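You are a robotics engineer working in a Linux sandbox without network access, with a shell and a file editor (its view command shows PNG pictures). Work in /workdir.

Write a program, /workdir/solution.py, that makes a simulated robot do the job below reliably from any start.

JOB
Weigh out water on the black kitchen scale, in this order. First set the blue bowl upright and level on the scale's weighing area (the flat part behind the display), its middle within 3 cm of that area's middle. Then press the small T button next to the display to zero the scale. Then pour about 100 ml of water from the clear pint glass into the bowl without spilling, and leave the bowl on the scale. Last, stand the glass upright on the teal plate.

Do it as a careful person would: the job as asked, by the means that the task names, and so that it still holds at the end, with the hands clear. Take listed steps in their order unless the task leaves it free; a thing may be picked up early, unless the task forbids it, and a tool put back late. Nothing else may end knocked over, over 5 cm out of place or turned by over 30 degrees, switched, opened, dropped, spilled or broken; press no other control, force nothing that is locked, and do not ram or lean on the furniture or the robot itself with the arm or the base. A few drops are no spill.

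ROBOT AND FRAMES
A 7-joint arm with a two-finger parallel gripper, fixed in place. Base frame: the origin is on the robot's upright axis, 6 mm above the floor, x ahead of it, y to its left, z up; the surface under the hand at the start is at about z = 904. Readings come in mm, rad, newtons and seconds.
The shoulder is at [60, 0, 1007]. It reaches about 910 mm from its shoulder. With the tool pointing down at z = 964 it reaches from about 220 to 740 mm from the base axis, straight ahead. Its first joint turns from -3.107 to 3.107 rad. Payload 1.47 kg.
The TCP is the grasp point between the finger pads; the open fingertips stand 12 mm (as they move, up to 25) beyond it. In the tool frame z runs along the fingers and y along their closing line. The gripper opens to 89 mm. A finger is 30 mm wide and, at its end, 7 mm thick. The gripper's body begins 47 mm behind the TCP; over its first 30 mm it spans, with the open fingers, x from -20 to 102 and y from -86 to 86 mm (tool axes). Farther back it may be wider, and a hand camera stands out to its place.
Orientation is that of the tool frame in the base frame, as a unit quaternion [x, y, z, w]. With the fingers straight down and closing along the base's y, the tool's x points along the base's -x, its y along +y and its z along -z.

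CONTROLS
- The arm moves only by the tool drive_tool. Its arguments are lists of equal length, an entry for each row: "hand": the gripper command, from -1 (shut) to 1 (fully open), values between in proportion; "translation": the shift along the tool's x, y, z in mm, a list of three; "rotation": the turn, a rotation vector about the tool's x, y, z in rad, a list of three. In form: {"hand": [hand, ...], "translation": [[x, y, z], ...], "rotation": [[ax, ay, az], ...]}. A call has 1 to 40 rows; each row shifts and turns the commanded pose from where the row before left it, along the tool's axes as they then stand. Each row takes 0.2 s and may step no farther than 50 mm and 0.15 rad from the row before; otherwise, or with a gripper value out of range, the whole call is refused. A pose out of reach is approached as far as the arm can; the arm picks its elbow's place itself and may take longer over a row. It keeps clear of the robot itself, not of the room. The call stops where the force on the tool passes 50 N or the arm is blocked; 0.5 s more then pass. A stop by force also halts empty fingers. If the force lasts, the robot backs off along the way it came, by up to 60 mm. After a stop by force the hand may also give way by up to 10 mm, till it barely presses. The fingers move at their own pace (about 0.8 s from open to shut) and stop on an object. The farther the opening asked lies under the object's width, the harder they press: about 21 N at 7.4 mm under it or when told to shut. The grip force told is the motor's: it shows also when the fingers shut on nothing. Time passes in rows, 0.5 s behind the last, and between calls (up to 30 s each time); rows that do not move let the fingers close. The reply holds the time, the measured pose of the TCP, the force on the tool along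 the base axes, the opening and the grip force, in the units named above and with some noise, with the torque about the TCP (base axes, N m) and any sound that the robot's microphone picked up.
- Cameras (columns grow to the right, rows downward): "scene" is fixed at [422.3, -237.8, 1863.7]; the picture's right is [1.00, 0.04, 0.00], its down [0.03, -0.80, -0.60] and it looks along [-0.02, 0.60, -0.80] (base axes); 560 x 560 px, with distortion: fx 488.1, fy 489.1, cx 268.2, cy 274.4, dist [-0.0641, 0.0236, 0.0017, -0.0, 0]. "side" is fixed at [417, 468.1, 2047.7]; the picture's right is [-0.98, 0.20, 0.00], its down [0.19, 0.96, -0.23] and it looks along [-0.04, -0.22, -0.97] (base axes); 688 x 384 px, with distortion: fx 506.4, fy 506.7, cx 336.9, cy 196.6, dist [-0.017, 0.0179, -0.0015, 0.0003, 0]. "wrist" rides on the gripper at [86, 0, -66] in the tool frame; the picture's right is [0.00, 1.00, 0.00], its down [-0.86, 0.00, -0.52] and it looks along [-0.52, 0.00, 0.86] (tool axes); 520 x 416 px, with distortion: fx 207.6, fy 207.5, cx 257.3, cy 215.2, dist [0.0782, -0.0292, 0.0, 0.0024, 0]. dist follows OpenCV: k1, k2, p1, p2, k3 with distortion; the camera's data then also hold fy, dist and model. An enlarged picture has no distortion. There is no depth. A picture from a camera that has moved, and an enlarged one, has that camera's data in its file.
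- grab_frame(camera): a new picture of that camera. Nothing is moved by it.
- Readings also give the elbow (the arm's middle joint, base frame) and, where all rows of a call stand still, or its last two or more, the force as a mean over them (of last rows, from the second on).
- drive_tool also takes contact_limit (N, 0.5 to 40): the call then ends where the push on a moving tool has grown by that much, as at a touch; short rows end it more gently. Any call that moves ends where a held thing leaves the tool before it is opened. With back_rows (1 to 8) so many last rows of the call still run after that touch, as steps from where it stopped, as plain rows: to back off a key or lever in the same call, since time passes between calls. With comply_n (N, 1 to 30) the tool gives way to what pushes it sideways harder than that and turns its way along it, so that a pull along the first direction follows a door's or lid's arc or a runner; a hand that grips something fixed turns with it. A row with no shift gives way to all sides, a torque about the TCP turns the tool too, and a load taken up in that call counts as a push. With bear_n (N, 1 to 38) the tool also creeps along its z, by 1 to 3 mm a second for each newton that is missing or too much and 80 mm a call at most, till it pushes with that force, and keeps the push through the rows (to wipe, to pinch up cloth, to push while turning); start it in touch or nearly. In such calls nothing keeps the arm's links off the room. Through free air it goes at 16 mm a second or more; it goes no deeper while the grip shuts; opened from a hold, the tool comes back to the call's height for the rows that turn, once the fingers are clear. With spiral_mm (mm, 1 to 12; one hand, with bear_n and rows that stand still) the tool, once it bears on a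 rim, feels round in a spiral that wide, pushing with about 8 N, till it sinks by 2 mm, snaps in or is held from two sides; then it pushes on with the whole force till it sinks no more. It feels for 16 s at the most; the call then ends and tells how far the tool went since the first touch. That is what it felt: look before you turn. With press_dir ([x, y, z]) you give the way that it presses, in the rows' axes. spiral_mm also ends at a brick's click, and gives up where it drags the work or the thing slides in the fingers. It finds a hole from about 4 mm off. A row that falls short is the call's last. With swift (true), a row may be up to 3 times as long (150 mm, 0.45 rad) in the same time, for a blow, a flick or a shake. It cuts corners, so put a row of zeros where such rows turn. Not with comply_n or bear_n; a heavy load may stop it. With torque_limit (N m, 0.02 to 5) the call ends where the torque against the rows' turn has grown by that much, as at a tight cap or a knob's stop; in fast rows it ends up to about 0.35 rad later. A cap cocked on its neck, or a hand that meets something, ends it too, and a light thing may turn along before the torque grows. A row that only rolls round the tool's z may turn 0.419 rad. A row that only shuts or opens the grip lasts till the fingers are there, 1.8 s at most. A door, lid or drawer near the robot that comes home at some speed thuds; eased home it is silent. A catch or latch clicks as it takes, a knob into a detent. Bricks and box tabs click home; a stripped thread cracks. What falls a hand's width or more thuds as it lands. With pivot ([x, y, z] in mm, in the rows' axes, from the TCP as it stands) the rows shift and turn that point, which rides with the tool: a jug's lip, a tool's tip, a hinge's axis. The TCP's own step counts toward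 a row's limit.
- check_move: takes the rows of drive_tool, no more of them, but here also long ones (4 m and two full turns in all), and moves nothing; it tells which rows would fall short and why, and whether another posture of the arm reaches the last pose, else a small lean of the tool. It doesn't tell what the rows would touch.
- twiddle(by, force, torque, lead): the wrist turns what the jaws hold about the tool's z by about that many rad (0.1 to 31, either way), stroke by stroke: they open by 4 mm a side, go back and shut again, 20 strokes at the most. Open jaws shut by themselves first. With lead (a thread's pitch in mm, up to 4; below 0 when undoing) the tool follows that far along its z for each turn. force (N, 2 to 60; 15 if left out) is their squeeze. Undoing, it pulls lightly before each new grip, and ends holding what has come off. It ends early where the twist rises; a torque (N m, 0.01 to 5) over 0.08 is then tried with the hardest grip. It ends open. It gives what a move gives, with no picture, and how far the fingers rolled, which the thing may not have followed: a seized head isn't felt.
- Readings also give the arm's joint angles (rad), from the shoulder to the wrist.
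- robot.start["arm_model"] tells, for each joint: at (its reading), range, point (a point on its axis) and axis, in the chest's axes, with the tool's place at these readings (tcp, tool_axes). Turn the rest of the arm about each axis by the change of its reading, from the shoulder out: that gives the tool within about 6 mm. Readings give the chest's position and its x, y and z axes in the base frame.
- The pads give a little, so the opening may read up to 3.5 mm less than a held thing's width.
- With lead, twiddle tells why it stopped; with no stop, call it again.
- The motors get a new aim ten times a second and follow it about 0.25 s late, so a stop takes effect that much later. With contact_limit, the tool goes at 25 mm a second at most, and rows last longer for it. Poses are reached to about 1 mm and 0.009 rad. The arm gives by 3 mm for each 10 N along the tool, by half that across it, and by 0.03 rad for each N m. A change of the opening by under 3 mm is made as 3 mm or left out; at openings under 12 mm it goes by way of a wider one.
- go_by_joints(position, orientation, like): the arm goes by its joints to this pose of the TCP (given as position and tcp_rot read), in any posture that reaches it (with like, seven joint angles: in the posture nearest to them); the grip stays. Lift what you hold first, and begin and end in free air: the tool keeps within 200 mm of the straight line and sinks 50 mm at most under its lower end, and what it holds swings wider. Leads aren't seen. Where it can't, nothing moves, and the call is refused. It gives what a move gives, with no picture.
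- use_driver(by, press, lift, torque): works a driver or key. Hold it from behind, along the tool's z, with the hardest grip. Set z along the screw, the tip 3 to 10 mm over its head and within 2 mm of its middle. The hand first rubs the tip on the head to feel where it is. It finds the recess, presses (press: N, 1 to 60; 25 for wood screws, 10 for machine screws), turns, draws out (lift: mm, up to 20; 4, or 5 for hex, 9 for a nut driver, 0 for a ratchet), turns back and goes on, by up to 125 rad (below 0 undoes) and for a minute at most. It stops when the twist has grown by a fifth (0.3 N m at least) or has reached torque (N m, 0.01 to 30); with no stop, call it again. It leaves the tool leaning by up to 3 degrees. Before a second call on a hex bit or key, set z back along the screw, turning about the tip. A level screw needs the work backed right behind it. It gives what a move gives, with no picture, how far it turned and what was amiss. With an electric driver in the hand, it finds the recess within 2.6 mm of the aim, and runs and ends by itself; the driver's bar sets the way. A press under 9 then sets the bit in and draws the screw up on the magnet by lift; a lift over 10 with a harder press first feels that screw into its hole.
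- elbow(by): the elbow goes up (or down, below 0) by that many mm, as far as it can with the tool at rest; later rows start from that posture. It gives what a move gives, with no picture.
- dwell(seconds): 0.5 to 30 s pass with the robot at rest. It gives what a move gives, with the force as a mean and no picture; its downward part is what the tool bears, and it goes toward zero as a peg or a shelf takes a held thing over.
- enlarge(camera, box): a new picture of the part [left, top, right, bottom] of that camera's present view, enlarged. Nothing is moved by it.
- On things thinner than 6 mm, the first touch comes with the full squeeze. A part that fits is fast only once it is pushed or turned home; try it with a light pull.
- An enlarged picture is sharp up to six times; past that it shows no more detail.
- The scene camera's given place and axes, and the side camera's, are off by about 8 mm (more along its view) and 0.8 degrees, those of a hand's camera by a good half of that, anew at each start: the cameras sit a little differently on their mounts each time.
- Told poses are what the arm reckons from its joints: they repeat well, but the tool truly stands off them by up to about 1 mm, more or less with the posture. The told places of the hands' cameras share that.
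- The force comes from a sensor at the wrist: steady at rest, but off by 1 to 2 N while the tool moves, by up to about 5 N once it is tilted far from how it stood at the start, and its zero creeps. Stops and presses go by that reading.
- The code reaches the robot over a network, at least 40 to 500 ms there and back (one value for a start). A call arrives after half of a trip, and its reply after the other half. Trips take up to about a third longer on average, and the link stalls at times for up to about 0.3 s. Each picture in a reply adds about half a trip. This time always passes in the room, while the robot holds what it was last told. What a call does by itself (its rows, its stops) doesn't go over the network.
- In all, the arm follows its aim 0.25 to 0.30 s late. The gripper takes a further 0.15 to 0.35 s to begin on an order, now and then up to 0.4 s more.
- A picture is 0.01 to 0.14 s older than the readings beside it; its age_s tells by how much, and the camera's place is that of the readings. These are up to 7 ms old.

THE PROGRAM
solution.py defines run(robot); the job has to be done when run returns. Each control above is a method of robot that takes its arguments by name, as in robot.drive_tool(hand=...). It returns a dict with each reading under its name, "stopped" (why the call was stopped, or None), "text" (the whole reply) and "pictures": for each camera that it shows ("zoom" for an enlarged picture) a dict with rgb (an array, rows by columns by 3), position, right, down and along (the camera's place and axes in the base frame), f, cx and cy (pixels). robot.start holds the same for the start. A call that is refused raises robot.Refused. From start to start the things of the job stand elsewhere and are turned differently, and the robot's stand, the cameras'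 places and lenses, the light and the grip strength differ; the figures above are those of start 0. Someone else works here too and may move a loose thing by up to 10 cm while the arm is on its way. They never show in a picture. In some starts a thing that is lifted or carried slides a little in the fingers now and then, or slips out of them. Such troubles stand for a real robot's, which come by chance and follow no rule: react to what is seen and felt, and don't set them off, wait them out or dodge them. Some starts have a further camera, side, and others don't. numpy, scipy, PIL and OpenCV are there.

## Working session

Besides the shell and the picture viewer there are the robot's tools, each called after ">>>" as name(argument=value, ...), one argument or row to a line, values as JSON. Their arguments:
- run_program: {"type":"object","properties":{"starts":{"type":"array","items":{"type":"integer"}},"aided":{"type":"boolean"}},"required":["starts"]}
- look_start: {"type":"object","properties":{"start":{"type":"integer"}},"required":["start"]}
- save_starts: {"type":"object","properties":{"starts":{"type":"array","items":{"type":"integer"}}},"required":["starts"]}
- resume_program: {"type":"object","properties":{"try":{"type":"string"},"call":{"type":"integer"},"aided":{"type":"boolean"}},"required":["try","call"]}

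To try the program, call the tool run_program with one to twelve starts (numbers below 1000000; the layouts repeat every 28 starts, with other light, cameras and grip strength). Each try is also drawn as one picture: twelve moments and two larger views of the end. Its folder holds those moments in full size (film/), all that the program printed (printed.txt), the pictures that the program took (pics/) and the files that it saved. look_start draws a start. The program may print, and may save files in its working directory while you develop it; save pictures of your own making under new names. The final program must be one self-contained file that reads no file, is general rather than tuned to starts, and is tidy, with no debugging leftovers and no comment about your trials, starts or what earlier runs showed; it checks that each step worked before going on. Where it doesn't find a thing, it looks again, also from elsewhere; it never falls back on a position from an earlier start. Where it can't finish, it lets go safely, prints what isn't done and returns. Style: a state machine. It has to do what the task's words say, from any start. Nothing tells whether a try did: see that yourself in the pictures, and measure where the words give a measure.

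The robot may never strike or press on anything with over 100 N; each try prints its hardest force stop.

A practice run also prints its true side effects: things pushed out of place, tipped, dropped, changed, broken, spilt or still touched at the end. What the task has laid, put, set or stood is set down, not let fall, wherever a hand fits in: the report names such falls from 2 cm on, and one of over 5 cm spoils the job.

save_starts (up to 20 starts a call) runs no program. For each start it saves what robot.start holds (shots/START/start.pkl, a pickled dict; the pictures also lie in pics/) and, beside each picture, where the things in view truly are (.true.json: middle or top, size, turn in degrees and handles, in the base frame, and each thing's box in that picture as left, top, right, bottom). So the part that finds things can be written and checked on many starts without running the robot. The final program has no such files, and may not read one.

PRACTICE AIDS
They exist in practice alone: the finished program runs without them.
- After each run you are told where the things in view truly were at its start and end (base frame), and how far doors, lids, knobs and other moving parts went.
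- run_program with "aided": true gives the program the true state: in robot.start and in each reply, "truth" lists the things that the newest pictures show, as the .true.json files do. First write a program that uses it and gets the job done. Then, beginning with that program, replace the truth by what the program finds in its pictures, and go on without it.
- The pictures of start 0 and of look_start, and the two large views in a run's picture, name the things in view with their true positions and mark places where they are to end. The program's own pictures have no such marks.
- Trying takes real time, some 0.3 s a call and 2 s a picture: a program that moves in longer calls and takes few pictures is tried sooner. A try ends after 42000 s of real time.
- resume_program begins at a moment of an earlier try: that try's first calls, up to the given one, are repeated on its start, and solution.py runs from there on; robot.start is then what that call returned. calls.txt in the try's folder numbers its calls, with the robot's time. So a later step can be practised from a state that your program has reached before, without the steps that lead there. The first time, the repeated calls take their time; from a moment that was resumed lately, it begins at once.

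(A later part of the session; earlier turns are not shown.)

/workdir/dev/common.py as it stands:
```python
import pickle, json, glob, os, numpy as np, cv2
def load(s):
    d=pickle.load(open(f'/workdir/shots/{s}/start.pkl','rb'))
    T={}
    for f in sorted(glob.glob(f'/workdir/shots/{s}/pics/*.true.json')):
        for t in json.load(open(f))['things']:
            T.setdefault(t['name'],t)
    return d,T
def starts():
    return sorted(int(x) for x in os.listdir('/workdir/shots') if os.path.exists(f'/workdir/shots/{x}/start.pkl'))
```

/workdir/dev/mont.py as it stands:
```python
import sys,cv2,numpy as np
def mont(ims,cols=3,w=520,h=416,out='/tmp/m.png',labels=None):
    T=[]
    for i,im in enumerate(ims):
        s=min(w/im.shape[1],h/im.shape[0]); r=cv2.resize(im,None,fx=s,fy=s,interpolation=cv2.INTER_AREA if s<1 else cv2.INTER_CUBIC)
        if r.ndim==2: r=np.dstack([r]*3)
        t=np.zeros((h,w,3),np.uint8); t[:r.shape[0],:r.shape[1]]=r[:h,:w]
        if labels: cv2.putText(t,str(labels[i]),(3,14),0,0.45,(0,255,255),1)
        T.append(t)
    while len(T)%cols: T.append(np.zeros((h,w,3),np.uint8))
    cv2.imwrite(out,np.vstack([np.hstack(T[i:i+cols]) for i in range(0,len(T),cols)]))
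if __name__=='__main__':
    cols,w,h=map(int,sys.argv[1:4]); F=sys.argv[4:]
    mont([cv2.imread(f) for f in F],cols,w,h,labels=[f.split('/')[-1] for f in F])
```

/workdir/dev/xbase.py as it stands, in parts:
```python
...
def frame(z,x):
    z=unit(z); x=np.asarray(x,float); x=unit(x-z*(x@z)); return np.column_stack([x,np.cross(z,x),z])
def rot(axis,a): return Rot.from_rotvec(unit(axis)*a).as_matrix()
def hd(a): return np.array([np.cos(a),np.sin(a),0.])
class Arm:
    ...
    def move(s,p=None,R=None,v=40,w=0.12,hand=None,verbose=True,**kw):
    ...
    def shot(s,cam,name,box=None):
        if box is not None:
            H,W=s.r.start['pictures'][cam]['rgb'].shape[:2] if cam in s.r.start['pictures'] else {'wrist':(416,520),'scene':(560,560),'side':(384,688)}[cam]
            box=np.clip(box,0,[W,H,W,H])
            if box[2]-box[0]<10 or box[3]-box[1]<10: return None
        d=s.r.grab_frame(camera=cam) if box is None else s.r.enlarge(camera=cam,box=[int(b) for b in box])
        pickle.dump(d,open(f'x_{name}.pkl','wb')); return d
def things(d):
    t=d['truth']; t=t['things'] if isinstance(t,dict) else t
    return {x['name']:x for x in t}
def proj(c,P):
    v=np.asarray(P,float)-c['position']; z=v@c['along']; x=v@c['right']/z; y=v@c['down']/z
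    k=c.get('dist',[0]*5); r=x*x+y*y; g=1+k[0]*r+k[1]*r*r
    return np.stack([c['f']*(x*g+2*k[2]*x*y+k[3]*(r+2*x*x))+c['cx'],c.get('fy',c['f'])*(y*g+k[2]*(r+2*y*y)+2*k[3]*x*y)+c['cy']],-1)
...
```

```bash
cd /workdir/runs/008_start19; cut -c1-200 printed.txt | sed -n 19,46p | grep -v -e ^chest -e ^elbow -e ^joint\ an; cd /workdir/dev;  python3 -c "
from common import *
from xbase import *
from mont import mont
L=lambda n:list(pickle.load(open(f'/workdir/runs/008_start19/x_{n}.pkl','rb'))['pictures'].values())[0]['rgb'][...,::-1]
N=['d0scene','d1scene']+['p%03dscene'%(t*10) for t in np.arange(59,84,1.5)]+['t2']
mont([L(n) for n in N],7,210,210,labels=N)
N=['t2s','pw71','ps71','pw77','ps77','bover']
mont([L(n) for n in N],3,520,416,'/tmp/m1.png',labels=N)
"
```

```text
grip t 22.0 p [299.2, 392.4, 983.2] F [-0.4, 0.5, -0.3] T [-0.04, -0.07, -0.03] w 30.8 0.1 q [1.173, -0.276, -0.147, 2.396, -0.054, 0.67, -1.531] None 
    prep bowl ([334.0, 455.0, 966.0], 0, -69.0, None)
move err 1.1 0.002 t 23.9 p [282.3, 363.2, 1077.7] F [0.0, 0.9, -0.6] T [-0.09, -0.02, -0.03] w 30.8 0.1 q [1.157, -0.457, -0.115, 2.274, -0.061, 0.972, -1.52] None 
move err 1.0 0.006 t 25.5 p [299.9, 302.8, 1079.1] F [-0.6, 0.2, -0.1] T [-0.03, -0.08, -0.02] w 0.0 18.9 q [1.196, -0.52, -0.279, 2.253, -0.047, 1.161, -1.953] None 
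move err 1.1 0.004 t 27.6 p [306.9, 329.0, 972.1] F [-0.2, 0.4, -0.3] T [-0.05, -0.04, 0.0] w 0.0 18.8 q [1.206, -0.374, -0.304, 2.452, -0.014, 0.822, -1.979] None 
move err 18.4 0.006 t 31.8 p [308.0, 334.0, 955.9] F [0.3, 1.0, 1.6] T [-0.01, 0.02, 0.01] w 0.0 18.2 q [1.21, -0.335, -0.305, 2.471, -0.002, 0.764, -1.988] stopped in row 15: the force on the tool ch
    kitchen scale tare button ([309.0, 339.0, 930.0], None, None, 1.3)
-23.383399021656437
time_s: 31.8
position: [308.0, 334.0, 955.9]
tcp_rot: [0.12, 0.985, 0.122, 0.016]
wrist_force: [0.3, 1.0, 1.6]
torque: [-0.01, 0.02, 0.01]
gripper_width: 0.0
grasp_force: 18.2
joints allow a turn about the tool's z of: [5.585, -1.92]
heard: click
stopped in row 15: the force on the tool changed by as much as was asked; the commanded pose now lies on the row's line, as far along as the tool got
move err 1.4 0.002 t 33.6 p [298.5, 301.8, 1078.0] F [-0.5, 0.4, -0.2] T [-0.04, -0.07, -0.02] w 0.0 18.5 q [1.169, -0.524, -0.258, 2.262, -0.037, 1.157, -1.958] None 
move err 1.7 0.000 t 35.4 p [298.7, 302.0, 1227.0] F [0.0, 0.3, -0.3] T [-0.03, 0.0, 0.0] w 0.0 18.3 q [1.175, -0.396, -0.237, 1.73, -0.002, 1.569, -1.955] None 
joints t 38.3 p [366.7, 39.7, 1212.0] F [-1.8, 1.2, -0.6] T [0.09, 0.03, -0.23] w 0.0 18.9 q [-0.56, -0.112, -0.065, 2.058, 1.176, 2.335, -2.103] None 
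move err 0.5 0.004 t 40.3 p [367.1, 39.7, 982.3] F [-1.6, 1.0, -0.4] T [0.07, 0.03, -0.19] w 88.8 0.0 q [-0.59, 0.243, 0.019, 2.264, 0.89, 2.002, -2.658] None 
move err 0.5 0.004 t 42.6 p [343.9, 145.2, 982.2] F [-1.9, 1.1, -0.6] T [0.09, 0.03, -0.24] w 88.8 0.1 q [-0.457, 0.059, 0.127, 2.517, 1.093, 1.848, -2.641] None 
grip t 44.8 p [344.0, 145.0, 982.3] F [-2.1, 1.1, -0.3] T [0.06, 0.03, -0.27] w 74.4 22.9 q [-0.457, 0.059, 0.127, 2.517, 1.093, 1.848, -2.641] None 
```

View /tmp/m.png

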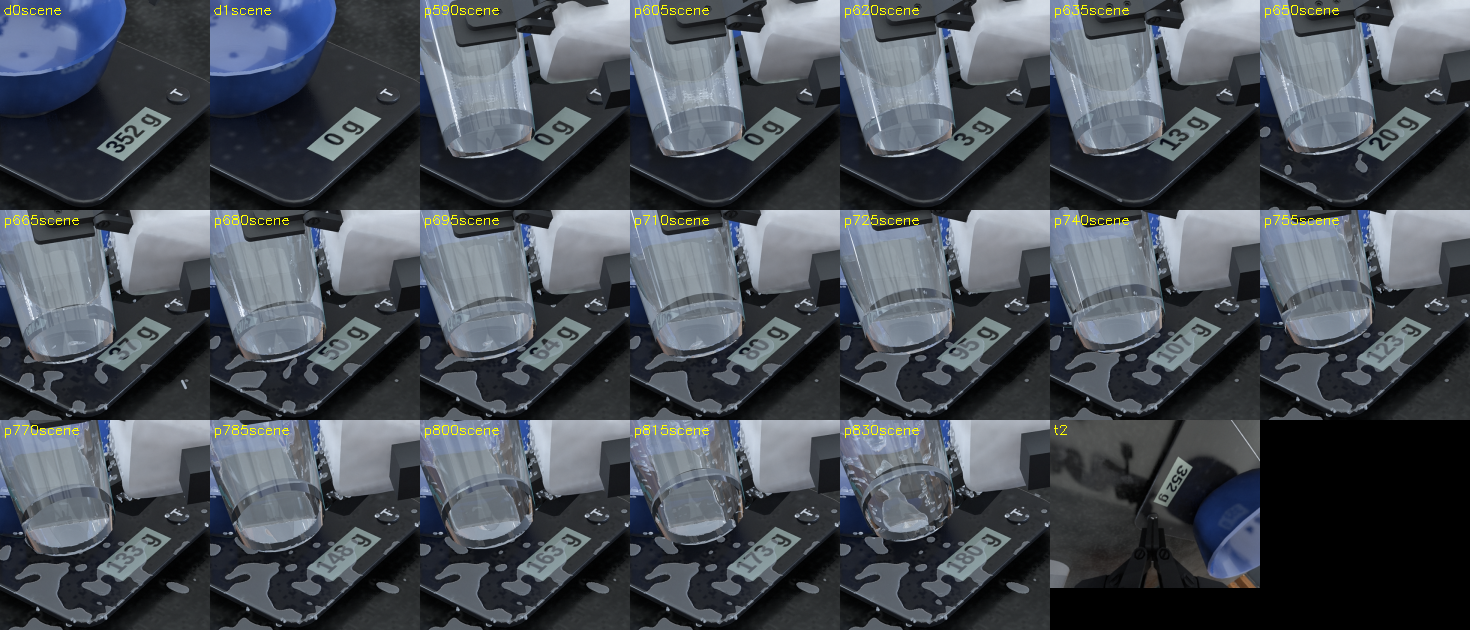

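View /tmp/m1.png

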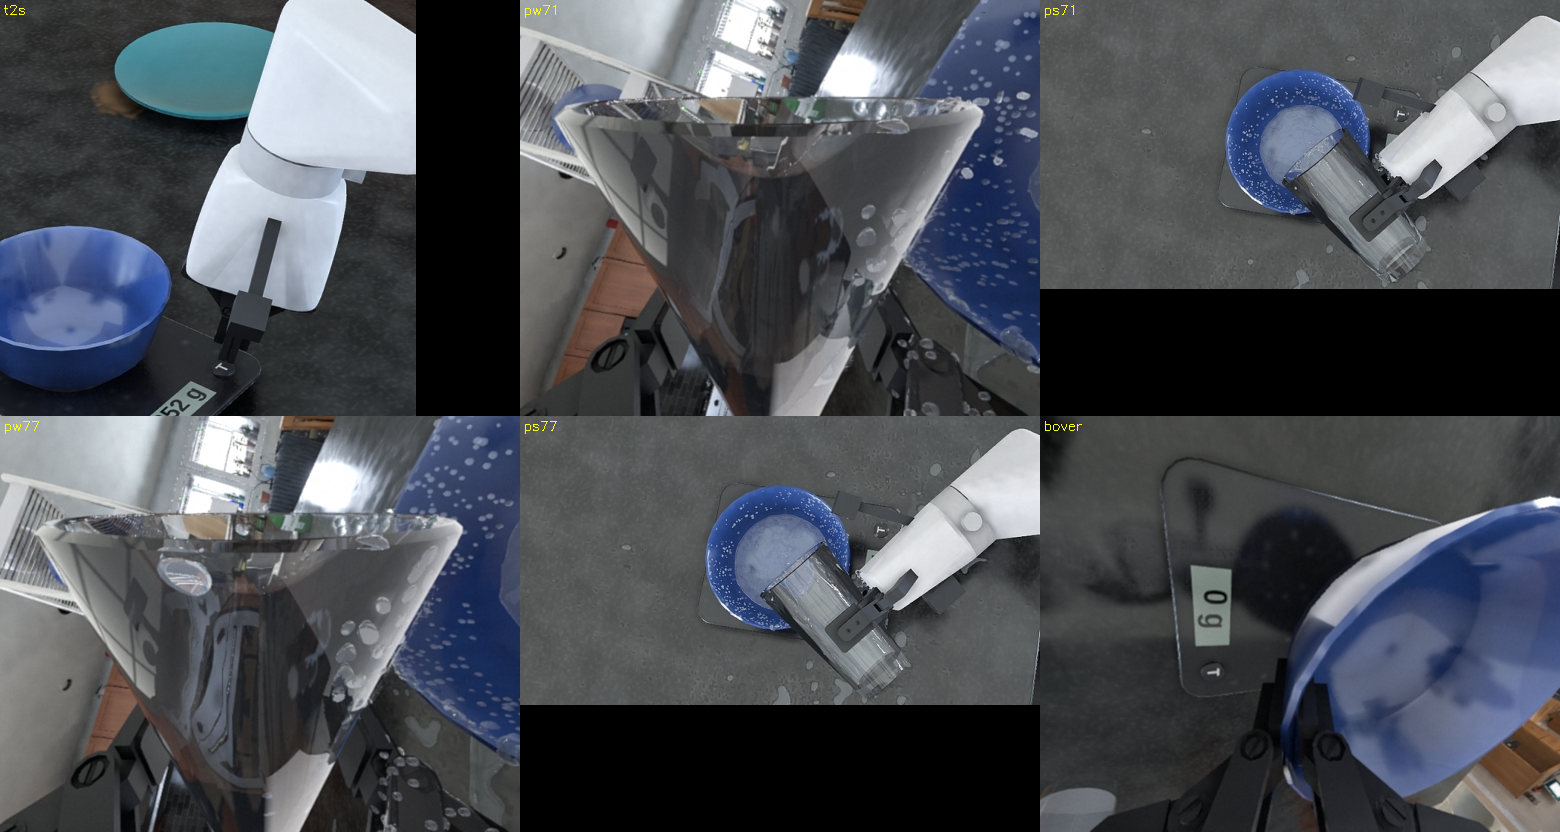

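```bash
cd /workdir/dev;  python3 -c "
from common import *
from xbase import *
from mont import mont
L=lambda n:list(pickle.load(open(f'/workdir/runs/008_start19/x_{n}.pkl','rb'))['pictures'].values())[0]['rgb'][...,::-1]
N=['ps65','pw65']
mont([L(n) for n in N],2,780,500,labels=N)
"; sed -n 24,40p /workdir/runs/008_start19/calls.txt; grep -n "t 4[4-9]\|t 5[0-9]" /workdir/runs/008_start19/printed.txt | cut -c1-100
```

```text
24 33.6 s drive_tool
25 33.7 s enlarge
26 35.4 s drive_tool
27 38.3 s go_by_joints
28 40.3 s drive_tool
29 42.6 s drive_tool
30 44.8 s drive_tool
31 46.1 s drive_tool
32 47.7 s drive_tool
33 51.8 s drive_tool
34 55.4 s drive_tool
35 57.9 s drive_tool
36 59.9 s drive_tool
37 62.5 s dwell
38 62.7 s enlarge
39 64.2 s drive_tool
40 66.9 s dwell
46:grip t 44.8 p [344.0, 145.0, 982.3] F [-2.1, 1.1, -0.3] T [0.06, 0.03, -0.27] w 74.4 22.9 q [-0.4
47:move err 0.8 0.004 t 46.1 p [342.9, 145.6, 1012.1] F [-1.4, 1.2, -5.7] T [0.07, 0.02, -0.16] w 74
48:move err 0.9 0.004 t 47.7 p [343.0, 145.5, 1102.7] F [-1.9, 1.1, -5.7] T [0.08, 0.04, -0.24] w 74
50:move err 1.1 0.005 t 51.8 p [270.6, 441.1, 1098.9] F [-1.6, 1.2, -5.7] T [0.07, 0.01, -0.21] w 74
51:move err 0.9 0.002 t 55.4 p [231.0, 434.3, 1059.1] F [-1.8, 0.7, -5.6] T [0.06, -0.01, -0.22] w 7
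52:move err 1.1 0.001 t 57.9 p [225.5, 433.4, 1047.1] F [-2.1, 1.3, -5.3] T [0.01, -0.02, -0.26] w 7
```

View /tmp/m.png

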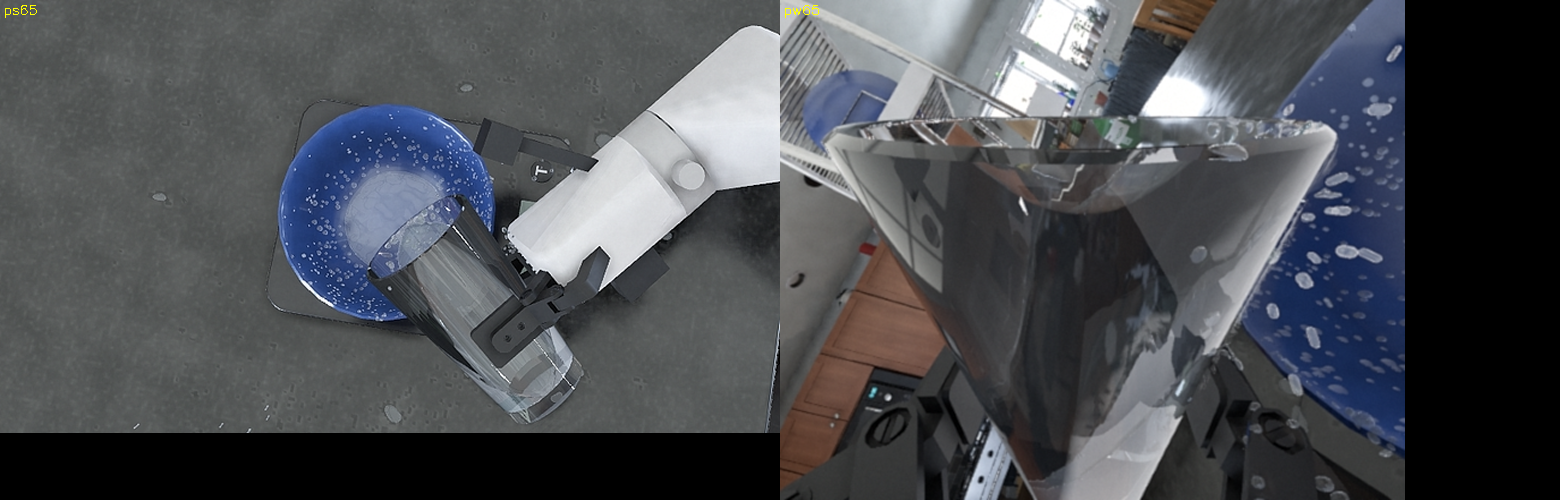

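```bash
cd /workdir; cat > dev/x4.py <<'E'
def run(robot):
    A=Arm(robot); A.hand=-1; T=things(robot.start)
    pan=np.array(T['kitchen scale pan']['top']); yaw=np.radians(T['kitchen scale pan']['yaw'])
    ex,ey=hd(yaw),hd(yaw+np.pi/2); z0=pan[2]-18; disp=pan-104*ey
    cams={c:robot.grab_frame(camera=c)['pictures'][c] for c in ('scene','side')}
    def zoom(cam,name,P,r):
        u=proj(cams[cam],P); A.shot(cam,name,[u[0]-r,u[1]-r,u[0]+r,u[1]+r])
    h=np.arctan2(pan[1],pan[0]-60)+np.radians(HEAD); R0=frame(hd(h),Z); e=R0[:,1]
    lip=np.array([78,43,2.])
    def pp(t):
        R=R0@rot(Z,np.radians(t)); hh=71+np.interp(t,*HH)
        return pan+e*(D-80)+Z*hh-R@lip,R
    A.move(*pp(0),v=25,w=0.08); A.move(*pp(40),v=15,w=0.05); A.move(*pp(55),v=15,w=0.03)
    for t,w in SEQ:
        A.move(*pp(t),w=np.radians(w)*0.2); A.shot('wrist','a%d'%t); zoom('scene','b%d'%t,pan+Z*60-e*50,70)
    robot.dwell(seconds=HOLD); A.shot('wrist','c')
    A.move(*pp(55),v=15,w=BACK);A.move(*pp(40),v=15,w=0.05);A.move(*pp(0),v=25,w=0.08); A.move(A.cp+ex*250)
    zoom('scene','d',pan,90); zoom('side','e',pan,70)
E
cat > dev/t4.sh <<'E'
cd /workdir; (cat dev/xbase.py; echo "$1"; cat dev/x4.py) > solution.py
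E
cat > dev/last.sh <<'E'
cd $(ls -d /workdir/runs/* | tail -1); cut -c1-120 printed.txt | tail -${2:-0}; cd pics; python3 /workdir/dev/mont.py ${1:-5} 320 320 $(ls *.png | grep -v -e scene -e side -e 000)
E
sh dev/t4.sh "HEAD=60;D=55;HH=([0,40,55,70,90],[175,90,55,38,30]);SEQ=[(73,8)];HOLD=1;BACK=0.06"
```

```text
(no output)
```

>>> resume_program(
  try="008_start19",
  call=32,
  aided=true,
)

```text
start 19: the program ran to its end; ended at 73 s after 16 calls; force stops 0; side effects: water glass is still touched; picture: runs/009_start19/film.png
truly, at the start (base frame, mm): prep bowl middle [109.0, 555.0, 948.0], turned -44.0 degrees; kitchen scale pan top [337.0, 453.0, 930.0], turned -42.0 degrees; kitchen scale tare button middle [309.0, 339.0, 931.0], slid to -0.0 (shut 0.0, open 2.0); pint glass middle [343.0, 147.0, 986.0], turned 83.0 degrees; side plate middle [781.0, 296.0, 922.0], turned 72.0 degrees; kitchen scale middle [325.0, 439.0, 921.0], turned -42.0 degrees
truly, at the end (base frame, mm): prep bowl middle [336.0, 457.0, 966.0], turned -69.0 degrees; kitchen scale pan top [337.0, 453.0, 930.0], turned -42.0 degrees; kitchen scale tare button middle [309.0, 339.0, 931.0], slid to -0.0 (shut 0.0, open 2.0); pint glass middle [463.0, 254.0, 1102.0], turned 99.0 degrees; side plate middle [781.0, 296.0, 922.0], turned 72.0 degrees; kitchen scale middle [325.0, 439.0, 921.0], turned -42.0 degrees
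truly, parts that move: kitchen scale tare button slides from 0 (shut) to 2 (open) mm: -0 at the start, -0 to 1.3 on the way, -0 at the end; peninsula second drawer slides from 0 (shut) to 410 (open) mm: 0 at the start, 0 to 0 on the way, 0 at the end
move err 0.9 0.006 t 51.6 p [279.0, 419.0, 1097.6] F [-1.8, 0.9, -5.3] T [0.03, 0.02, -0.16] w 74.4 22.7 q [-0.031, -0.129, 0.555, 2.37, 1.639, 1.597, -2.253] None 
move err 1.4 0.007 t 55.1 p [244.2, 399.4, 1058.2] F [-1.8, 1.2, -5.2] T [0.02, -0.01, -0.16] w 74.4 23.0 q [-0.072, -0.197, 0.593, 2.534, 1.663, 1.635, -1.672] None 
move err 1.0 0.007 t 57.7 p [238.8, 396.3, 1046.1] F [-2.0, 1.6, -5.3] T [0.04, -0.01, -0.13] w 74.4 23.0 q [-0.063, -0.187, 0.59, 2.559, 1.658, 1.627, -1.44] None 
move err 0.6 0.005 t 60.8 p [239.9, 397.4, 1055.9] F [-1.8, 1.1, -4.9] T [0.04, 0.01, -0.16] w 74.4 22.9 q [-0.052, -0.206, 0.576, 2.55, 1.663, 1.637, -1.101] None 
move err 0.9 0.008 t 65.3 p [238.8, 397.3, 1045.9] F [-1.9, 1.3, -4.5] T [0.05, 0.01, -0.16] w 74.4 22.6 q [-0.049, -0.183, 0.579, 2.559, 1.662, 1.623, -1.44] None 
move err 1.2 0.007 t 67.2 p [243.9, 399.2, 1058.1] F [-1.9, 1.2, -4.8] T [0.09, 0.03, -0.17] w 74.4 22.3 q [-0.049, -0.192, 0.572, 2.534, 1.658, 1.632, -1.662] None 
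move err 1.4 0.005 t 69.8 p [279.5, 418.4, 1097.4] F [-1.8, 1.2, -4.7] T [0.06, 0.06, -0.16] w 74.4 22.9 q [-0.049, -0.131, 0.569, 2.37, 1.637, 1.599, -2.253] None 
move err 0.4 0.005 t 72.8 p [463.9, 251.3, 1097.6] F [-1.8, 1.4, -4.6] T [0.04, 0.05, -0.14] w 74.4 22.7 q [-0.311, 0.332, 0.375, 1.852, 1.213, 1.876, -2.185] None
```

```bash
sh /workdir/dev/last.sh
```

```text
(no output)
```

View /tmp/m.png

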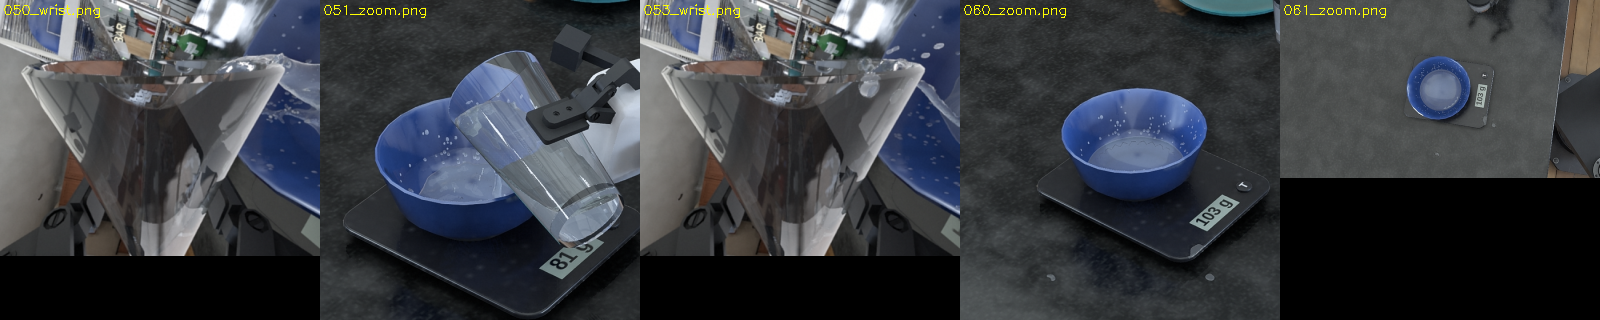

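```bash
cd /workdir/runs; for r in *; do echo $r $(stat -c %y $r/solution.py | cut -c12-19) $(stat -c %y $r/film.png | cut -c12-19); done; ls -l --time-style=full-iso -tr 008_start19/*.pkl 009_start19/*.pkl | awk '{print substr($7,1,8),$9}' | sed 's/_start19.x//' | tr '\n' ';'
```

```text
003_start0 21:55:36 00:00:00
004_start8 21:57:50 00:00:00
005_start8 21:58:41 00:00:00
006_start6 22:02:17 00:00:00
007_start6 22:38:48 00:00:00
008_start19 22:41:21 00:00:00
009_start19 23:31:13 00:00:00
22:41:29 008_bpre.pkl;22:41:36 008_bgrip.pkl;22:41:42 008_blift.pkl;22:41:48 008_bover.pkl;22:42:02 008_d0scene.pkl;22:42:05 008_t1.pkl;22:42:09 008_t2.pkl;22:42:10 008_t2s.pkl;22:42:21 008_d1scene.pkl;22:44:44 008_p560scene.pkl;22:45:54 008_p575scene.pkl;22:47:09 008_p590scene.pkl;22:47:53 008_p605scene.pkl;22:49:13 008_p620scene.pkl;22:51:06 008_p635scene.pkl;22:52:58 008_p650scene.pkl;22:53:08 008_pw65.pkl;22:53:17 008_ps65.pkl;22:55:28 008_p665scene.pkl;22:58:11 008_p680scene.pkl;23:00:59 008_p695scene.pkl;23:03:41 008_p710scene.pkl;23:03:56 008_pw71.pkl;23:04:09 008_ps71.pkl;23:06:46 008_p725scene.pkl;23:09:24 008_p740scene.pkl;23:11:56 008_p755scene.pkl;23:14:27 008_p770scene.pkl;23:14:41 008_pw77.pkl;23:14:53 008_ps77.pkl;23:17:22 008_p785scene.pkl;23:19:52 008_p800scene.pkl;23:22:15 008_p815scene.pkl;23:24:39 008_p830scene.pkl;23:39:05 009_a73.pkl;23:39:39 009_b73.pkl;23:43:02 009_c.pkl;23:46:55 009_d.pkl;23:46:57 009_e.pkl;
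```

```bash
cd /workdir/runs/009_start19/pics; python3 /workdir/dev/mont.py 3 520 440 050_wrist.png 053_wrist.png 060_zoom.png
```

```text
(no output)
```

View /tmp/m.png

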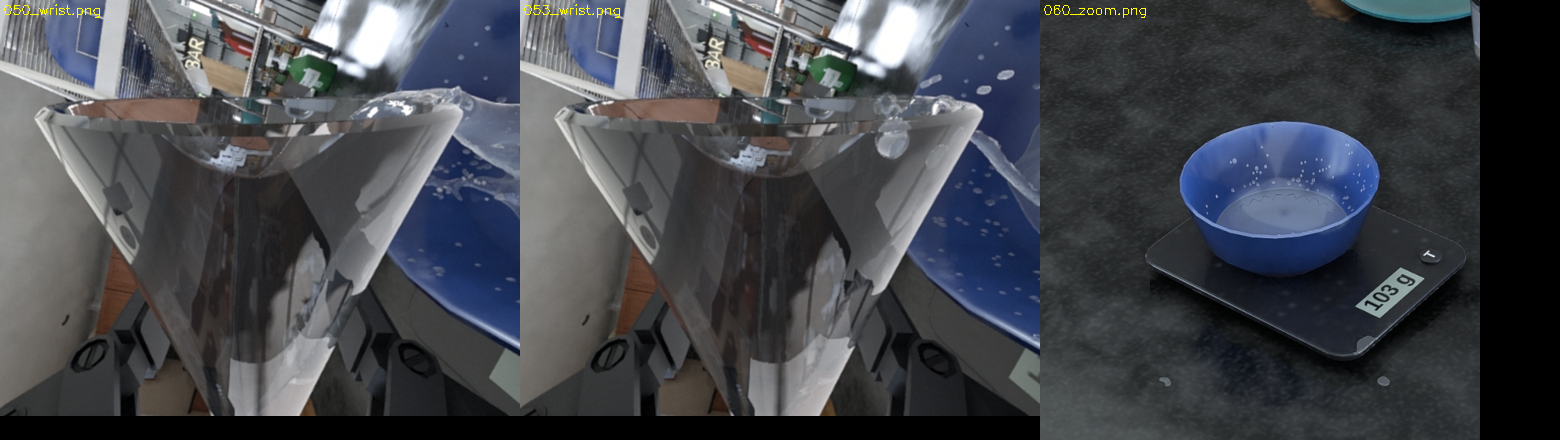

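```bash
mkdir -p /workdir/src; cd /workdir/src; cat > a_head.py <<'E'
"""Weigh out water: bowl onto the scale, tare, pour 100 ml, glass onto the plate.

Lengths are in mm, angles in rad, masses in g.  A pose is a pair (position, axes)
in the base frame; the place of a round thing is the middle of its foot.
"""
import itertools

import cv2
import numpy as np
from scipy import ndimage
from scipy.optimize import brentq, least_squares, minimize
from scipy.spatial.transform import Rotation

UP = np.array([0.0, 0.0, 1.0])
DEG = np.pi / 180
ROUGH_COUNTER_Z = 908.0

# Outlines of the round things: (height over the foot, radius).
BOWL = np.array([[0, 40], [22, 62], [45, 71], [70, 79.5]], float)
PLATE = np.array([[0, 55], [16, 94.5], [19, 94.5]], float)
GLASS = np.array([[0, 33], [148, 43]], float)
GLASS_INSIDE = np.array([[12, 30.5], [148, 40]], float)
BOWL_WALL_LEAN = 20 * DEG
PLATE_FLOOR = 6.0

# The scale's top, from the middle of the weighing area: x to the right, y to the back.
SCALE_HEIGHT = 18.0
SCALE_MIDDLE = np.array([0.0, -18.0, 0.0])
SCALE_HALF = np.array([85.0, 110.0])
DISPLAY = np.array([0.0, -104.0, 0.0])
DISPLAY_HALF = np.array([30.0, 12.0])
BUTTON = np.array([55.0, -104.0, 3.0])
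LOGO = np.array([0.0, 69.0, 0.0])


class Trouble(Exception):
    """A step did not work; the text says what was seen or felt."""


# ---------------------------------------------------------------- geometry

def unit(v):
    return v / np.linalg.norm(v, axis=-1, keepdims=True)


def heading(angle):
    """The level unit vector (or vectors) at this angle from the base's x."""
    return np.stack([np.cos(angle), np.sin(angle), np.zeros_like(angle, float)], -1)


def turn(vector):
    return Rotation.from_rotvec(vector).as_matrix()


def turn_between(a, b):
    """The rotation vector, along the axes a, that takes the axes a to b."""
    return Rotation.from_matrix(a.T @ b).as_rotvec()


def axes_from(z, x):
    x = unit(x - z * (x @ z))
    return np.column_stack([x, np.cross(z, x), z])


def apart(a, b):
    """The level distance between two points."""
    return np.linalg.norm((a - b)[..., :2], axis=-1)


def radius_at(outline, height):
    return np.interp(height, outline[:, 0], outline[:, 1])


def grid(xs, ys):
    x, y = np.meshgrid(xs, ys)
    return np.stack([x, y, np.zeros_like(x)], -1).astype(float)


class Scale:
    """The place of the scale: the middle of its weighing area, and its turn."""

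    def __init__(self, pan, yaw):
        self.pan, self.yaw, self.axes = np.array(pan, float), yaw, turn(UP * yaw)

    @classmethod
    def from_display(cls, middle, yaw):
        return cls(middle - turn(UP * yaw) @ DISPLAY, yaw)

    def at(self, points):
        return self.pan + points @ self.axes.T


class Picture:
    """A picture with its camera; `mount` shifts and turns the camera along its own axes."""

    def __init__(self, data, mount=np.zeros(6)):
        self.data, self.rgb = data, np.ascontiguousarray(data["rgb"], np.uint8)
        told = np.column_stack([data["right"], data["down"], data["along"]])
        self.position = np.asarray(data["position"]) + told @ mount[:3]
        self.axes = told @ turn(mount[3:])
        self.focal = np.array([data["f"], data.get("fy", data["f"])])
        self.centre = np.array([data["cx"], data["cy"]])
        self.dist = np.array(data.get("dist", np.zeros(5)), float)
        self.size = np.array(self.rgb.shape[1::-1])
        self.grey = self.rgb.mean(axis=2, dtype=np.float32)

    def project(self, points):
        """Pixels of points; those far out of view land far outside the picture."""
        v = (points - self.position) @ self.axes
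        depth = np.maximum(v[..., 2], 1e-3)
        x, y = v[..., 0] / depth, v[..., 1] / depth
        k1, k2, p1, p2, k3 = self.dist
        rr = x * x + y * y
        near = rr < 1.2 * np.sum((self.size / 2 / self.focal) ** 2)
        gain = 1 + rr * (k1 + rr * (k2 + rr * k3))
        bent = np.stack([x * gain + 2 * p1 * x * y + p2 * (rr + 2 * x * x),
                         y * gain + p1 * (rr + 2 * y * y) + 2 * p2 * x * y], -1)
        return np.where(near[..., None], bent * self.focal + self.centre, -1e4)

    def rays(self, pixels):
        flat = (np.asarray(pixels, float).reshape(-1, 1, 2) - self.centre) / self.focal
        flat = cv2.undistortPoints(flat, np.eye(3), self.dist).reshape(-1, 2)
        return unit(np.column_stack([flat, np.ones(len(flat))]) @ self.axes.T)

    def on_level(self, pixels, z):
        """Where the rays of these pixels come down to the height z."""
        rays = self.rays(pixels)
        return self.position + rays * (z - self.position[2]) / np.minimum(rays[:, 2:], -1e-3)

    def holds(self, pixels, margin=2):
        return np.all((pixels >= margin) & (pixels <= self.size - 1 - margin), axis=-1)

    def pixel_size(self, point):
        return np.linalg.norm(point - self.position) / self.focal[0]

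    def grey_at(self, points):
        return sample(self.grey, self.project(points))


def sample(image, pixels):
    return ndimage.map_coordinates(image, [pixels[..., 1], pixels[..., 0]], order=1, mode="nearest")


def likeness(a, b):
    """Normalised correlation of two arrays."""
    a, b = a - a.mean(), b - b.mean()
    return float(np.sum(a * b) / (np.linalg.norm(a) * np.linalg.norm(b) + 1e-9))


def within_reach(points):
    distance = np.linalg.norm(points[..., :2], axis=-1)
    return (distance > 200) & (distance < 1080) & (points[..., 0] > -250)


E
cat > b_scale.py <<'E'
# ---------------------------------------------------------------- seeing the scale

CORNER_SIGNS = np.array([[-1, 1], [1, 1], [1, -1], [-1, -1]])
DISPLAY_CORNERS = DISPLAY + np.column_stack([CORNER_SIGNS * DISPLAY_HALF, np.zeros(4)])


def bright_oblongs(picture, z):
    """Yields (middle, turn) of bright patches at the height z that have the display's size."""
    for level in 40 * 1.17 ** np.arange(12):
        mask = (picture.grey > level).astype(np.uint8)
        for contour in cv2.findContours(mask, cv2.RETR_LIST, cv2.CHAIN_APPROX_SIMPLE)[0]:
            hull = cv2.convexHull(contour)
            if cv2.contourArea(hull) < 50:
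                continue
            flat = picture.on_level(hull, z)[:, :2].astype(np.float32)
            middle, (long, short), angle = cv2.minAreaRect(flat)
            if long < short:
                long, short, angle = short, long, angle + 90
            middle = np.array([*middle, z])
            if (50 < long < 70 and 17 < short < 31 and within_reach(middle)
                    and cv2.contourArea(flat) > 0.8 * long * short):
                yield middle, angle * DEG


def mark_contrast(picture, scale, mark):
    """How far a small white mark stands out from the dark top around it."""
    patch = picture.grey_at(scale.at(mark + grid(np.arange(-12, 13), np.arange(-12, 13))))
    patch = cv2.GaussianBlur(patch, (0, 0), 1.5)
    return float(patch[5:-5, 5:-5].max() - max(np.median(patch[0]), np.median(patch[-1])))


def find_scale(picture, z):
    """The scale whose top is at the height z, by its display, button and logo; or None."""
    strip = grid(np.arange(-40, 41), np.arange(-19, 20))
    beyond = np.max(np.abs(strip[..., :2]) - DISPLAY_HALF, axis=-1)
    border, around = (beyond < -1) & (beyond > -4), beyond > 2
    best, best_score = None, 0.85
    for middle, angle in bright_oblongs(picture, z):
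        for yaw in (angle, angle + np.pi):
            scale = Scale.from_display(middle, yaw)
            pixels = picture.project(scale.at(DISPLAY + strip))
            patch = sample(picture.grey, pixels)
            bright, dark = np.median(patch[border]), np.median(patch[around])
            red, green, blue = (np.median(sample(picture.rgb[..., c], pixels[border])) for c in range(3))
            if bright < 1.25 * dark or green < (red + blue) / 2 or min(red, blue) < 0.7 * green:
                continue
            shape = likeness(patch[border | around], border[border | around].astype(float))
            marks = [np.clip(mark_contrast(picture, scale, m) / (bright - dark), 0, 0.3)
                     for m in (BUTTON, LOGO)]
            if shape > 0.7 and shape + sum(marks) > best_score:
                best, best_score = scale, shape + sum(marks)
    return best


def display_corners(picture, scale):
    """The pixels of the display's four corners, from its edges; None if they are not clear."""
    across = np.arange(-3, 3.01, 0.1)
    lines = []
    for a, b in zip(DISPLAY_CORNERS, np.roll(DISPLAY_CORNERS, -1, axis=0)):
        out = unit((a + b) / 2 - DISPLAY)
        share = np.linspace(0.08, 0.92, 40)
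        points = a + share[:, None, None] * (b - a) + across[:, None] * out
        fall = -ndimage.gaussian_filter1d(picture.grey_at(scale.at(points)), 3, axis=1, order=1)
        offset = across[np.argmax(fall, axis=1)]
        ends = least_squares(lambda e: e[0] + (e[1] - e[0]) * share - offset,
                             [np.median(offset)] * 2, loss="cauchy", f_scale=0.2)
        if np.mean(np.abs(ends.fun) < 0.5) < 0.5:
            return None
        lines.append(np.cross(a + out * ends.x[0] + UP, b + out * ends.x[1] + UP))
    corners = np.cross(np.roll(lines, 1, axis=0), lines)
    pixels = picture.project(scale.at(corners / corners[:, 2:] - UP))
    return pixels if picture.holds(pixels).all() else None


def logo_pixel(picture, scale):
    """The pixel of the middle of the logo at the back of the scale, or None."""
    points = scale.at(LOGO + grid(np.arange(-32, 32, 0.25), np.arange(-14, 14, 0.25)))
    if not picture.holds(picture.project(points)).all():
        return None
    patch = cv2.morphologyEx(picture.grey_at(points), cv2.MORPH_TOPHAT, np.ones((45, 45), np.uint8))
    weight = np.maximum(patch - 0.35 * patch.max(), 0)
    if patch.max() < 25 or weight[[0, -1]].any() or weight[:, [0, -1]].any():
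        return None
    return picture.project(np.tensordot(weight, points, 2) / weight.sum())


def measure_scale(picture, z):
    """The scale and the pixels of its display's corners, or None."""
    scale = find_scale(picture, z)
    pixels = display_corners(picture, scale) if scale else None
    if pixels is None:
        return None
    corners = picture.on_level(pixels, z)
    along = CORNER_SIGNS[:, 0] @ corners
    return Scale.from_display(corners.mean(axis=0), np.arctan2(along[1], along[0])), pixels


E
cat > c_round.py <<'E'
# ---------------------------------------------------------------- seeing the bowl and the plate

def colour_patches(picture, hues, saturation):
    """Yields the edge pixels of each sizeable patch of a colour (hues in degrees)."""
    smooth = cv2.GaussianBlur(picture.rgb.astype(np.float32), (0, 0), 0.8)
    hue, sat, value = cv2.split(cv2.cvtColor(smooth, cv2.COLOR_RGB2HSV))
    chroma = sat * value * ((hue > hues[0]) & (hue < hues[1]))
    seeds = ndimage.binary_opening((chroma > 16) & (sat > saturation), iterations=2)
    labels, count = ndimage.label(seeds)
    for label in 1 + np.flatnonzero(np.bincount(labels.ravel(), minlength=count + 1)[1:] > 250):
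        patch = labels == label
        patch = ndimage.binary_dilation(patch, iterations=3) & (chroma > 0.45 * np.median(chroma[patch]))
        contours = cv2.findContours(patch.astype(np.uint8), cv2.RETR_EXTERNAL, cv2.CHAIN_APPROX_NONE)[0]
        yield max(contours, key=len).reshape(-1, 2).astype(float)


def outline_gaps(picture, rays, outline, feet):
    """By how many pixels each ray passes outside a round thing that stands at each of `feet`."""
    heights = np.linspace(outline[0, 0], outline[-1, 0], 7)
    drop = np.minimum(rays[:, 2], -1e-3)
    gaps = []
    for height, radius in zip(heights, radius_at(outline, heights)):
        length = (feet[..., None, 2] + height - picture.position[2]) / drop
        off = picture.position[:2] + rays[:, :2] * length[..., None] - feet[..., None, :2]
        distance = np.linalg.norm(off, axis=-1) + 1e-6
        slope = np.sum(off * rays[:, :2], axis=-1) / distance / drop
        gaps.append((distance - radius) / np.hypot(1, slope) / np.abs(length) * picture.focal[0])
    return np.min(gaps, axis=0) + 0.5


def find_round(picture, outline, hues, saturation, z):
    """(foot, share of its outline that is seen) of a coloured round thing on the level z."""
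    best = (None, 0.0)
    top, radius = outline[-1]
    for edge in colour_patches(picture, hues, saturation):
        edge = edge[picture.holds(edge)]
        if len(edge) < 40:
            continue
        edge = edge[::max(1, len(edge) // 150)]
        flat = picture.on_level(edge, z + top)
        foot = np.median(flat, axis=0) - UP * top
        if not within_reach(foot):
            continue
        rays = picture.rays(edge)
        size = picture.pixel_size(foot)
        for span, step in ((90, 9), (9, 2)):
            feet = foot + grid(*[np.arange(-span, span + 1, step)] * 2).reshape(-1, 3)
            gaps = outline_gaps(picture, rays, outline, feet) / max(1.5, step / size)
            foot = feet[np.argmin(np.sum(np.clip(gaps, -1, 1.3) ** 2, axis=1))]
        fit = least_squares(lambda xy: outline_gaps(picture, rays, outline, np.append(xy, z)),
                            foot[:2], loss="cauchy", f_scale=0.7)
        foot, slack = np.append(fit.x, z), max(1.5, 2.5 / size)
        seen = unit(edge[np.abs(fit.fun) < slack] - picture.project(foot + UP * top * 0.7))
        share = len(set(np.floor(np.arctan2(seen[:, 1], seen[:, 0]) / (10 * DEG)) % 36)) / 36
        if np.mean(fit.fun > 4 * slack) < 0.2 and share > best[1]:
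            best = (foot, share)
    return best


def find_bowl(picture, z):
    return find_round(picture, BOWL, (205, 250), 0.35, z)


def find_plate(picture, z):
    return find_round(picture, PLATE, (160, 202), 0.2, z)


E
cat > ../dev/build.sh <<'E'
cd /workdir; cat src/[a-z]_*.py > dev/sol.py
E
sh ../dev/build.sh; cd ../dev; cat > t_start.py <<'E'
from common import *
from sol import *
import time,sys
for s in starts():
    d,T=load(s); out='%3d'%s
    for cam in ('scene','side','wrist'):
        if cam not in d['pictures']: continue
        P=Picture(d['pictures'][cam]); t=time.time()
        sc=find_scale(P,926)
        out+=' | '+('S %3.0f %4.0f'%(apart(sc.pan,np.array(T['kitchen scale pan']['top'])),(sc.yaw/DEG-T['kitchen scale pan']['yaw']+180)%360-180) if sc else 'S   -    -')
        for f,n in ((find_bowl,'prep bowl'),(find_plate,'side plate')):
            p,sh=f(P,908.)
            out+=' %s %3.0f %.2f'%(n[5].upper(),apart(p,np.array(T[n]['centre'])),sh) if p is not None else ' %s   -    -'%n[5].upper()
    print(out,'%.2f'%(time.time()-t))
E
python3 t_start.py
```

```text
  0 | S   9   -0 B   9 1.00 P  13 1.00 | S  13   -0 B  12 1.00 P  16 1.00 | S   8    0 B  14 1.00 P  21 1.00 0.15
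  1 | S  18   -0 B  23 0.78 P  12 1.00 | S   6   -0 B   6 1.00 P   4 0.83 | S   3   -0 B   8 0.89 P   5 1.00 0.17
  2 | S  25    0 B  30 0.78 P   7 0.47 | S   8   -1 B   4 1.00 P   5 0.94 | S   4   -1 B  11 0.47 P  14 0.53 0.16
  3 | S  23   -1 B  20 0.81 P  21 0.83 | S   5   -1 B   6 1.00 P   8 1.00 | S   5   -0 B   6 0.53 P   3 0.89 0.42
  4 | S  23   -0 B  30 0.89 P  22 1.00 | S   6   -1 B   8 1.00 P  10 1.00 | S   8    0 B  11 0.97 P  20 0.89 0.13
  5 | S  29    1 B  25 0.83 P  24 0.67 | S  14   -0 B  15 0.67 P  17 0.61 | S  12   -1 B   5 0.64 P  22 0.44 0.17
  6 | S  20   -0 B  23 0.67 P  27 0.58 | S   7   -1 B   5 1.00 P   5 1.00 | S  11    2 B  15 0.92 P   6 0.92 0.15
  7 | S  13   -0 B  13 0.89 P  17 1.00 | S   5   -1 B   6 1.00 P   7 1.00 | S   3   -0 B   4 1.00 P   4 1.00 0.16
  8 | S  20    0 B  24 0.97 P  15 0.83 | S   2   -0 B   6 0.75 P   2 0.94 | S   3   -1 B   6 0.53 P   2 0.64 0.19
  9 | S   9   -2 B  11 0.94 P   6 1.00 | S  13    0 B  12 1.00 P  13 1.00 | S  11   -0 B   8 0.61 P  17 0.64 0.19
 10 | S  14   -0 B   9 0.83 P  13 1.00 | S   6   -1 B   7 1.00 P   6 1.00 | S   3   -1 B   5 1.00 P   7 0.36 0.17
 11 | S  12   -1 B  17 0.83 P   9 1.00 | S   1    1 B   2 1.00 P   2 1.00 | S   3   -0 B   4 0.75 P   0 0.78 0.15
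 13 | S  17   -0 B  24 0.69 P  13 0.75 | S   2   -0 B   1 1.00 P   6 1.00 | S   3   -0 B   2 1.00 P  11 0.50 0.18
 14 | S  21   -1 B  18 0.86 P  24 1.00 | S  15   -1 B  11 1.00 P  14 0.72 | S   5   -1 B   4 1.00 P   4 0.69 0.17
 15 | S  32   -1 B  41 0.78 P  21 1.00 | S  10   -1 B   9 1.00 P  10 1.00 | S   8    1 B  10 0.89 P   6 0.75 0.17
 16 | S  38    0 B  57 0.78 P  24 0.50 | S  18   -0 B  13 0.97 P  17 0.69 | S   8    0 B   -    - P  16 0.47 0.14
 17 | S   5   -3 B  12 0.92 P   7 1.00 | S   4    1 B   8 1.00 P   3 1.00 | S   3   -1 B   0 1.00 P  14 0.69 0.16
 18 | S  15   -1 B  13 0.89 P   9 1.00 | S   3    1 B   6 1.00 P   6 1.00 | S   5    0 B   4 0.92 P   6 0.67 0.17
 19 | S  31   -2 B  27 0.94 P  52 1.00 | S   4    0 B   3 1.00 P   7 0.97 | S   7   -0 B   -    - P   5 0.56 0.10
 20 | S  14   -0 B  15 0.89 P  18 1.00 | S   8    1 B   5 1.00 P   6 0.94 | S  11   -1 B   -    - P  13 0.78 0.11
 21 | S  23   -0 B  37 0.86 P  14 0.58 | S  12   -0 B  13 1.00 P  10 1.00 | S   5   -1 B   8 1.00 P   8 1.00 0.18
 22 | S  22   -1 B  25 0.81 P  18 1.00 | S   6   -0 B   6 1.00 P  10 1.00 | S   5   -1 B   -    - P   7 0.64 0.11
 23 | S  10   -0 B   8 0.94 P  14 0.75 | S  12    1 B  13 0.92 P  11 1.00 | S   9   -0 B   -    - P   2 0.42 0.09
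 24 | S  19   -2 B  20 0.83 P  12 1.00 | S  11   -1 B   9 1.00 P  18 1.00 | S   6   -3 B   6 1.00 P   6 1.00 0.16
 25 | S  22   -2 B  33 0.78 P  14 0.53 | S   6   -1 B   1 0.83 P   4 0.64 | S   6   -1 B  10 0.83 P   4 0.67 0.22
 26 | S  11   -3 B  24 0.83 P   3 0.53 | S   9   -0 B   7 1.00 P   8 1.00 | S  11   -0 B   9 0.75 P  16 0.39 0.15
 27 | S  23   -1 B  26 0.94 P  29 0.67 | S   1   -1 B   5 1.00 P   5 0.94 | S   7    0 B  10 0.69 P  11 0.75 0.15
 28 | S  16   -0 B  13 0.61 P  21 0.56 | S  11    0 B  11 0.86 P  12 0.89 | S   -    - B   -    - P   5 0.83 0.12
 29 | S  41   -1 B  46 0.72 P  33 1.00 | S  11   -1 B  14 1.00 P  11 1.00 | S   -    - B   4 1.00 P   -    - 0.35
 30 | S  14    0 B  17 0.81 P  14 0.64 | S   9    0 B   7 1.00 P   8 1.00 | S  10   -0 B  21 0.44 P   -    - 0.11
 31 | S  21   -0 B  27 0.81 P  11 0.94 | S   5   -0 B   5 1.00 P   2 1.00 | S   5   -0 B   5 0.53 P   5 0.81 0.17
 32 | S   3   -1 B   9 0.97 P   8 0.83 | S   6    0 B   5 1.00 P   8 1.00 | S   6   -1 B   5 0.75 P   -    - 0.14
 33 | S  17    0 B  27 0.78 P   8 0.61 | S   3    0 B   3 1.00 P   4 0.94 | S   6   -0 B  14 0.64 P   3 0.78 0.15
 34 | S   5    0 B   8 0.75 P   8 1.00 | S   6   -1 B   6 1.00 P   9 1.00 | S   1    1 B   3 1.00 P   4 0.19 0.14
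 35 | S  19   -0 B  22 0.83 P  12 1.00 | S   4   -0 B   8 0.97 P   5 0.97 | S   3   -1 B   8 0.97 P   5 0.03 0.13
 36 | S  14   -0 B  17 0.72 P   8 1.00 | S   3   -1 B   3 0.97 P   2 1.00 | S   6   -1 B   6 0.44 P  13 0.86 0.17
 37 | S  30   -1 B  41 0.75 P  25 1.00 | S  14   -1 B  14 1.00 P  13 1.00 | S   2   -1 B   2 1.00 P   4 1.00 0.14
 38 | S  10   -1 B   7 0.86 P  13 0.86 | S   6   -1 B   6 0.86 P   9 0.83 | S   7   -0 B  12 0.50 P  11 0.28 0.20
 39 | S  14    2 B  16 0.75 P  18 0.75 | S  10   -1 B   9 0.72 P   7 0.67 | S   5   -0 B   -    - P   7 0.47 0.14
```

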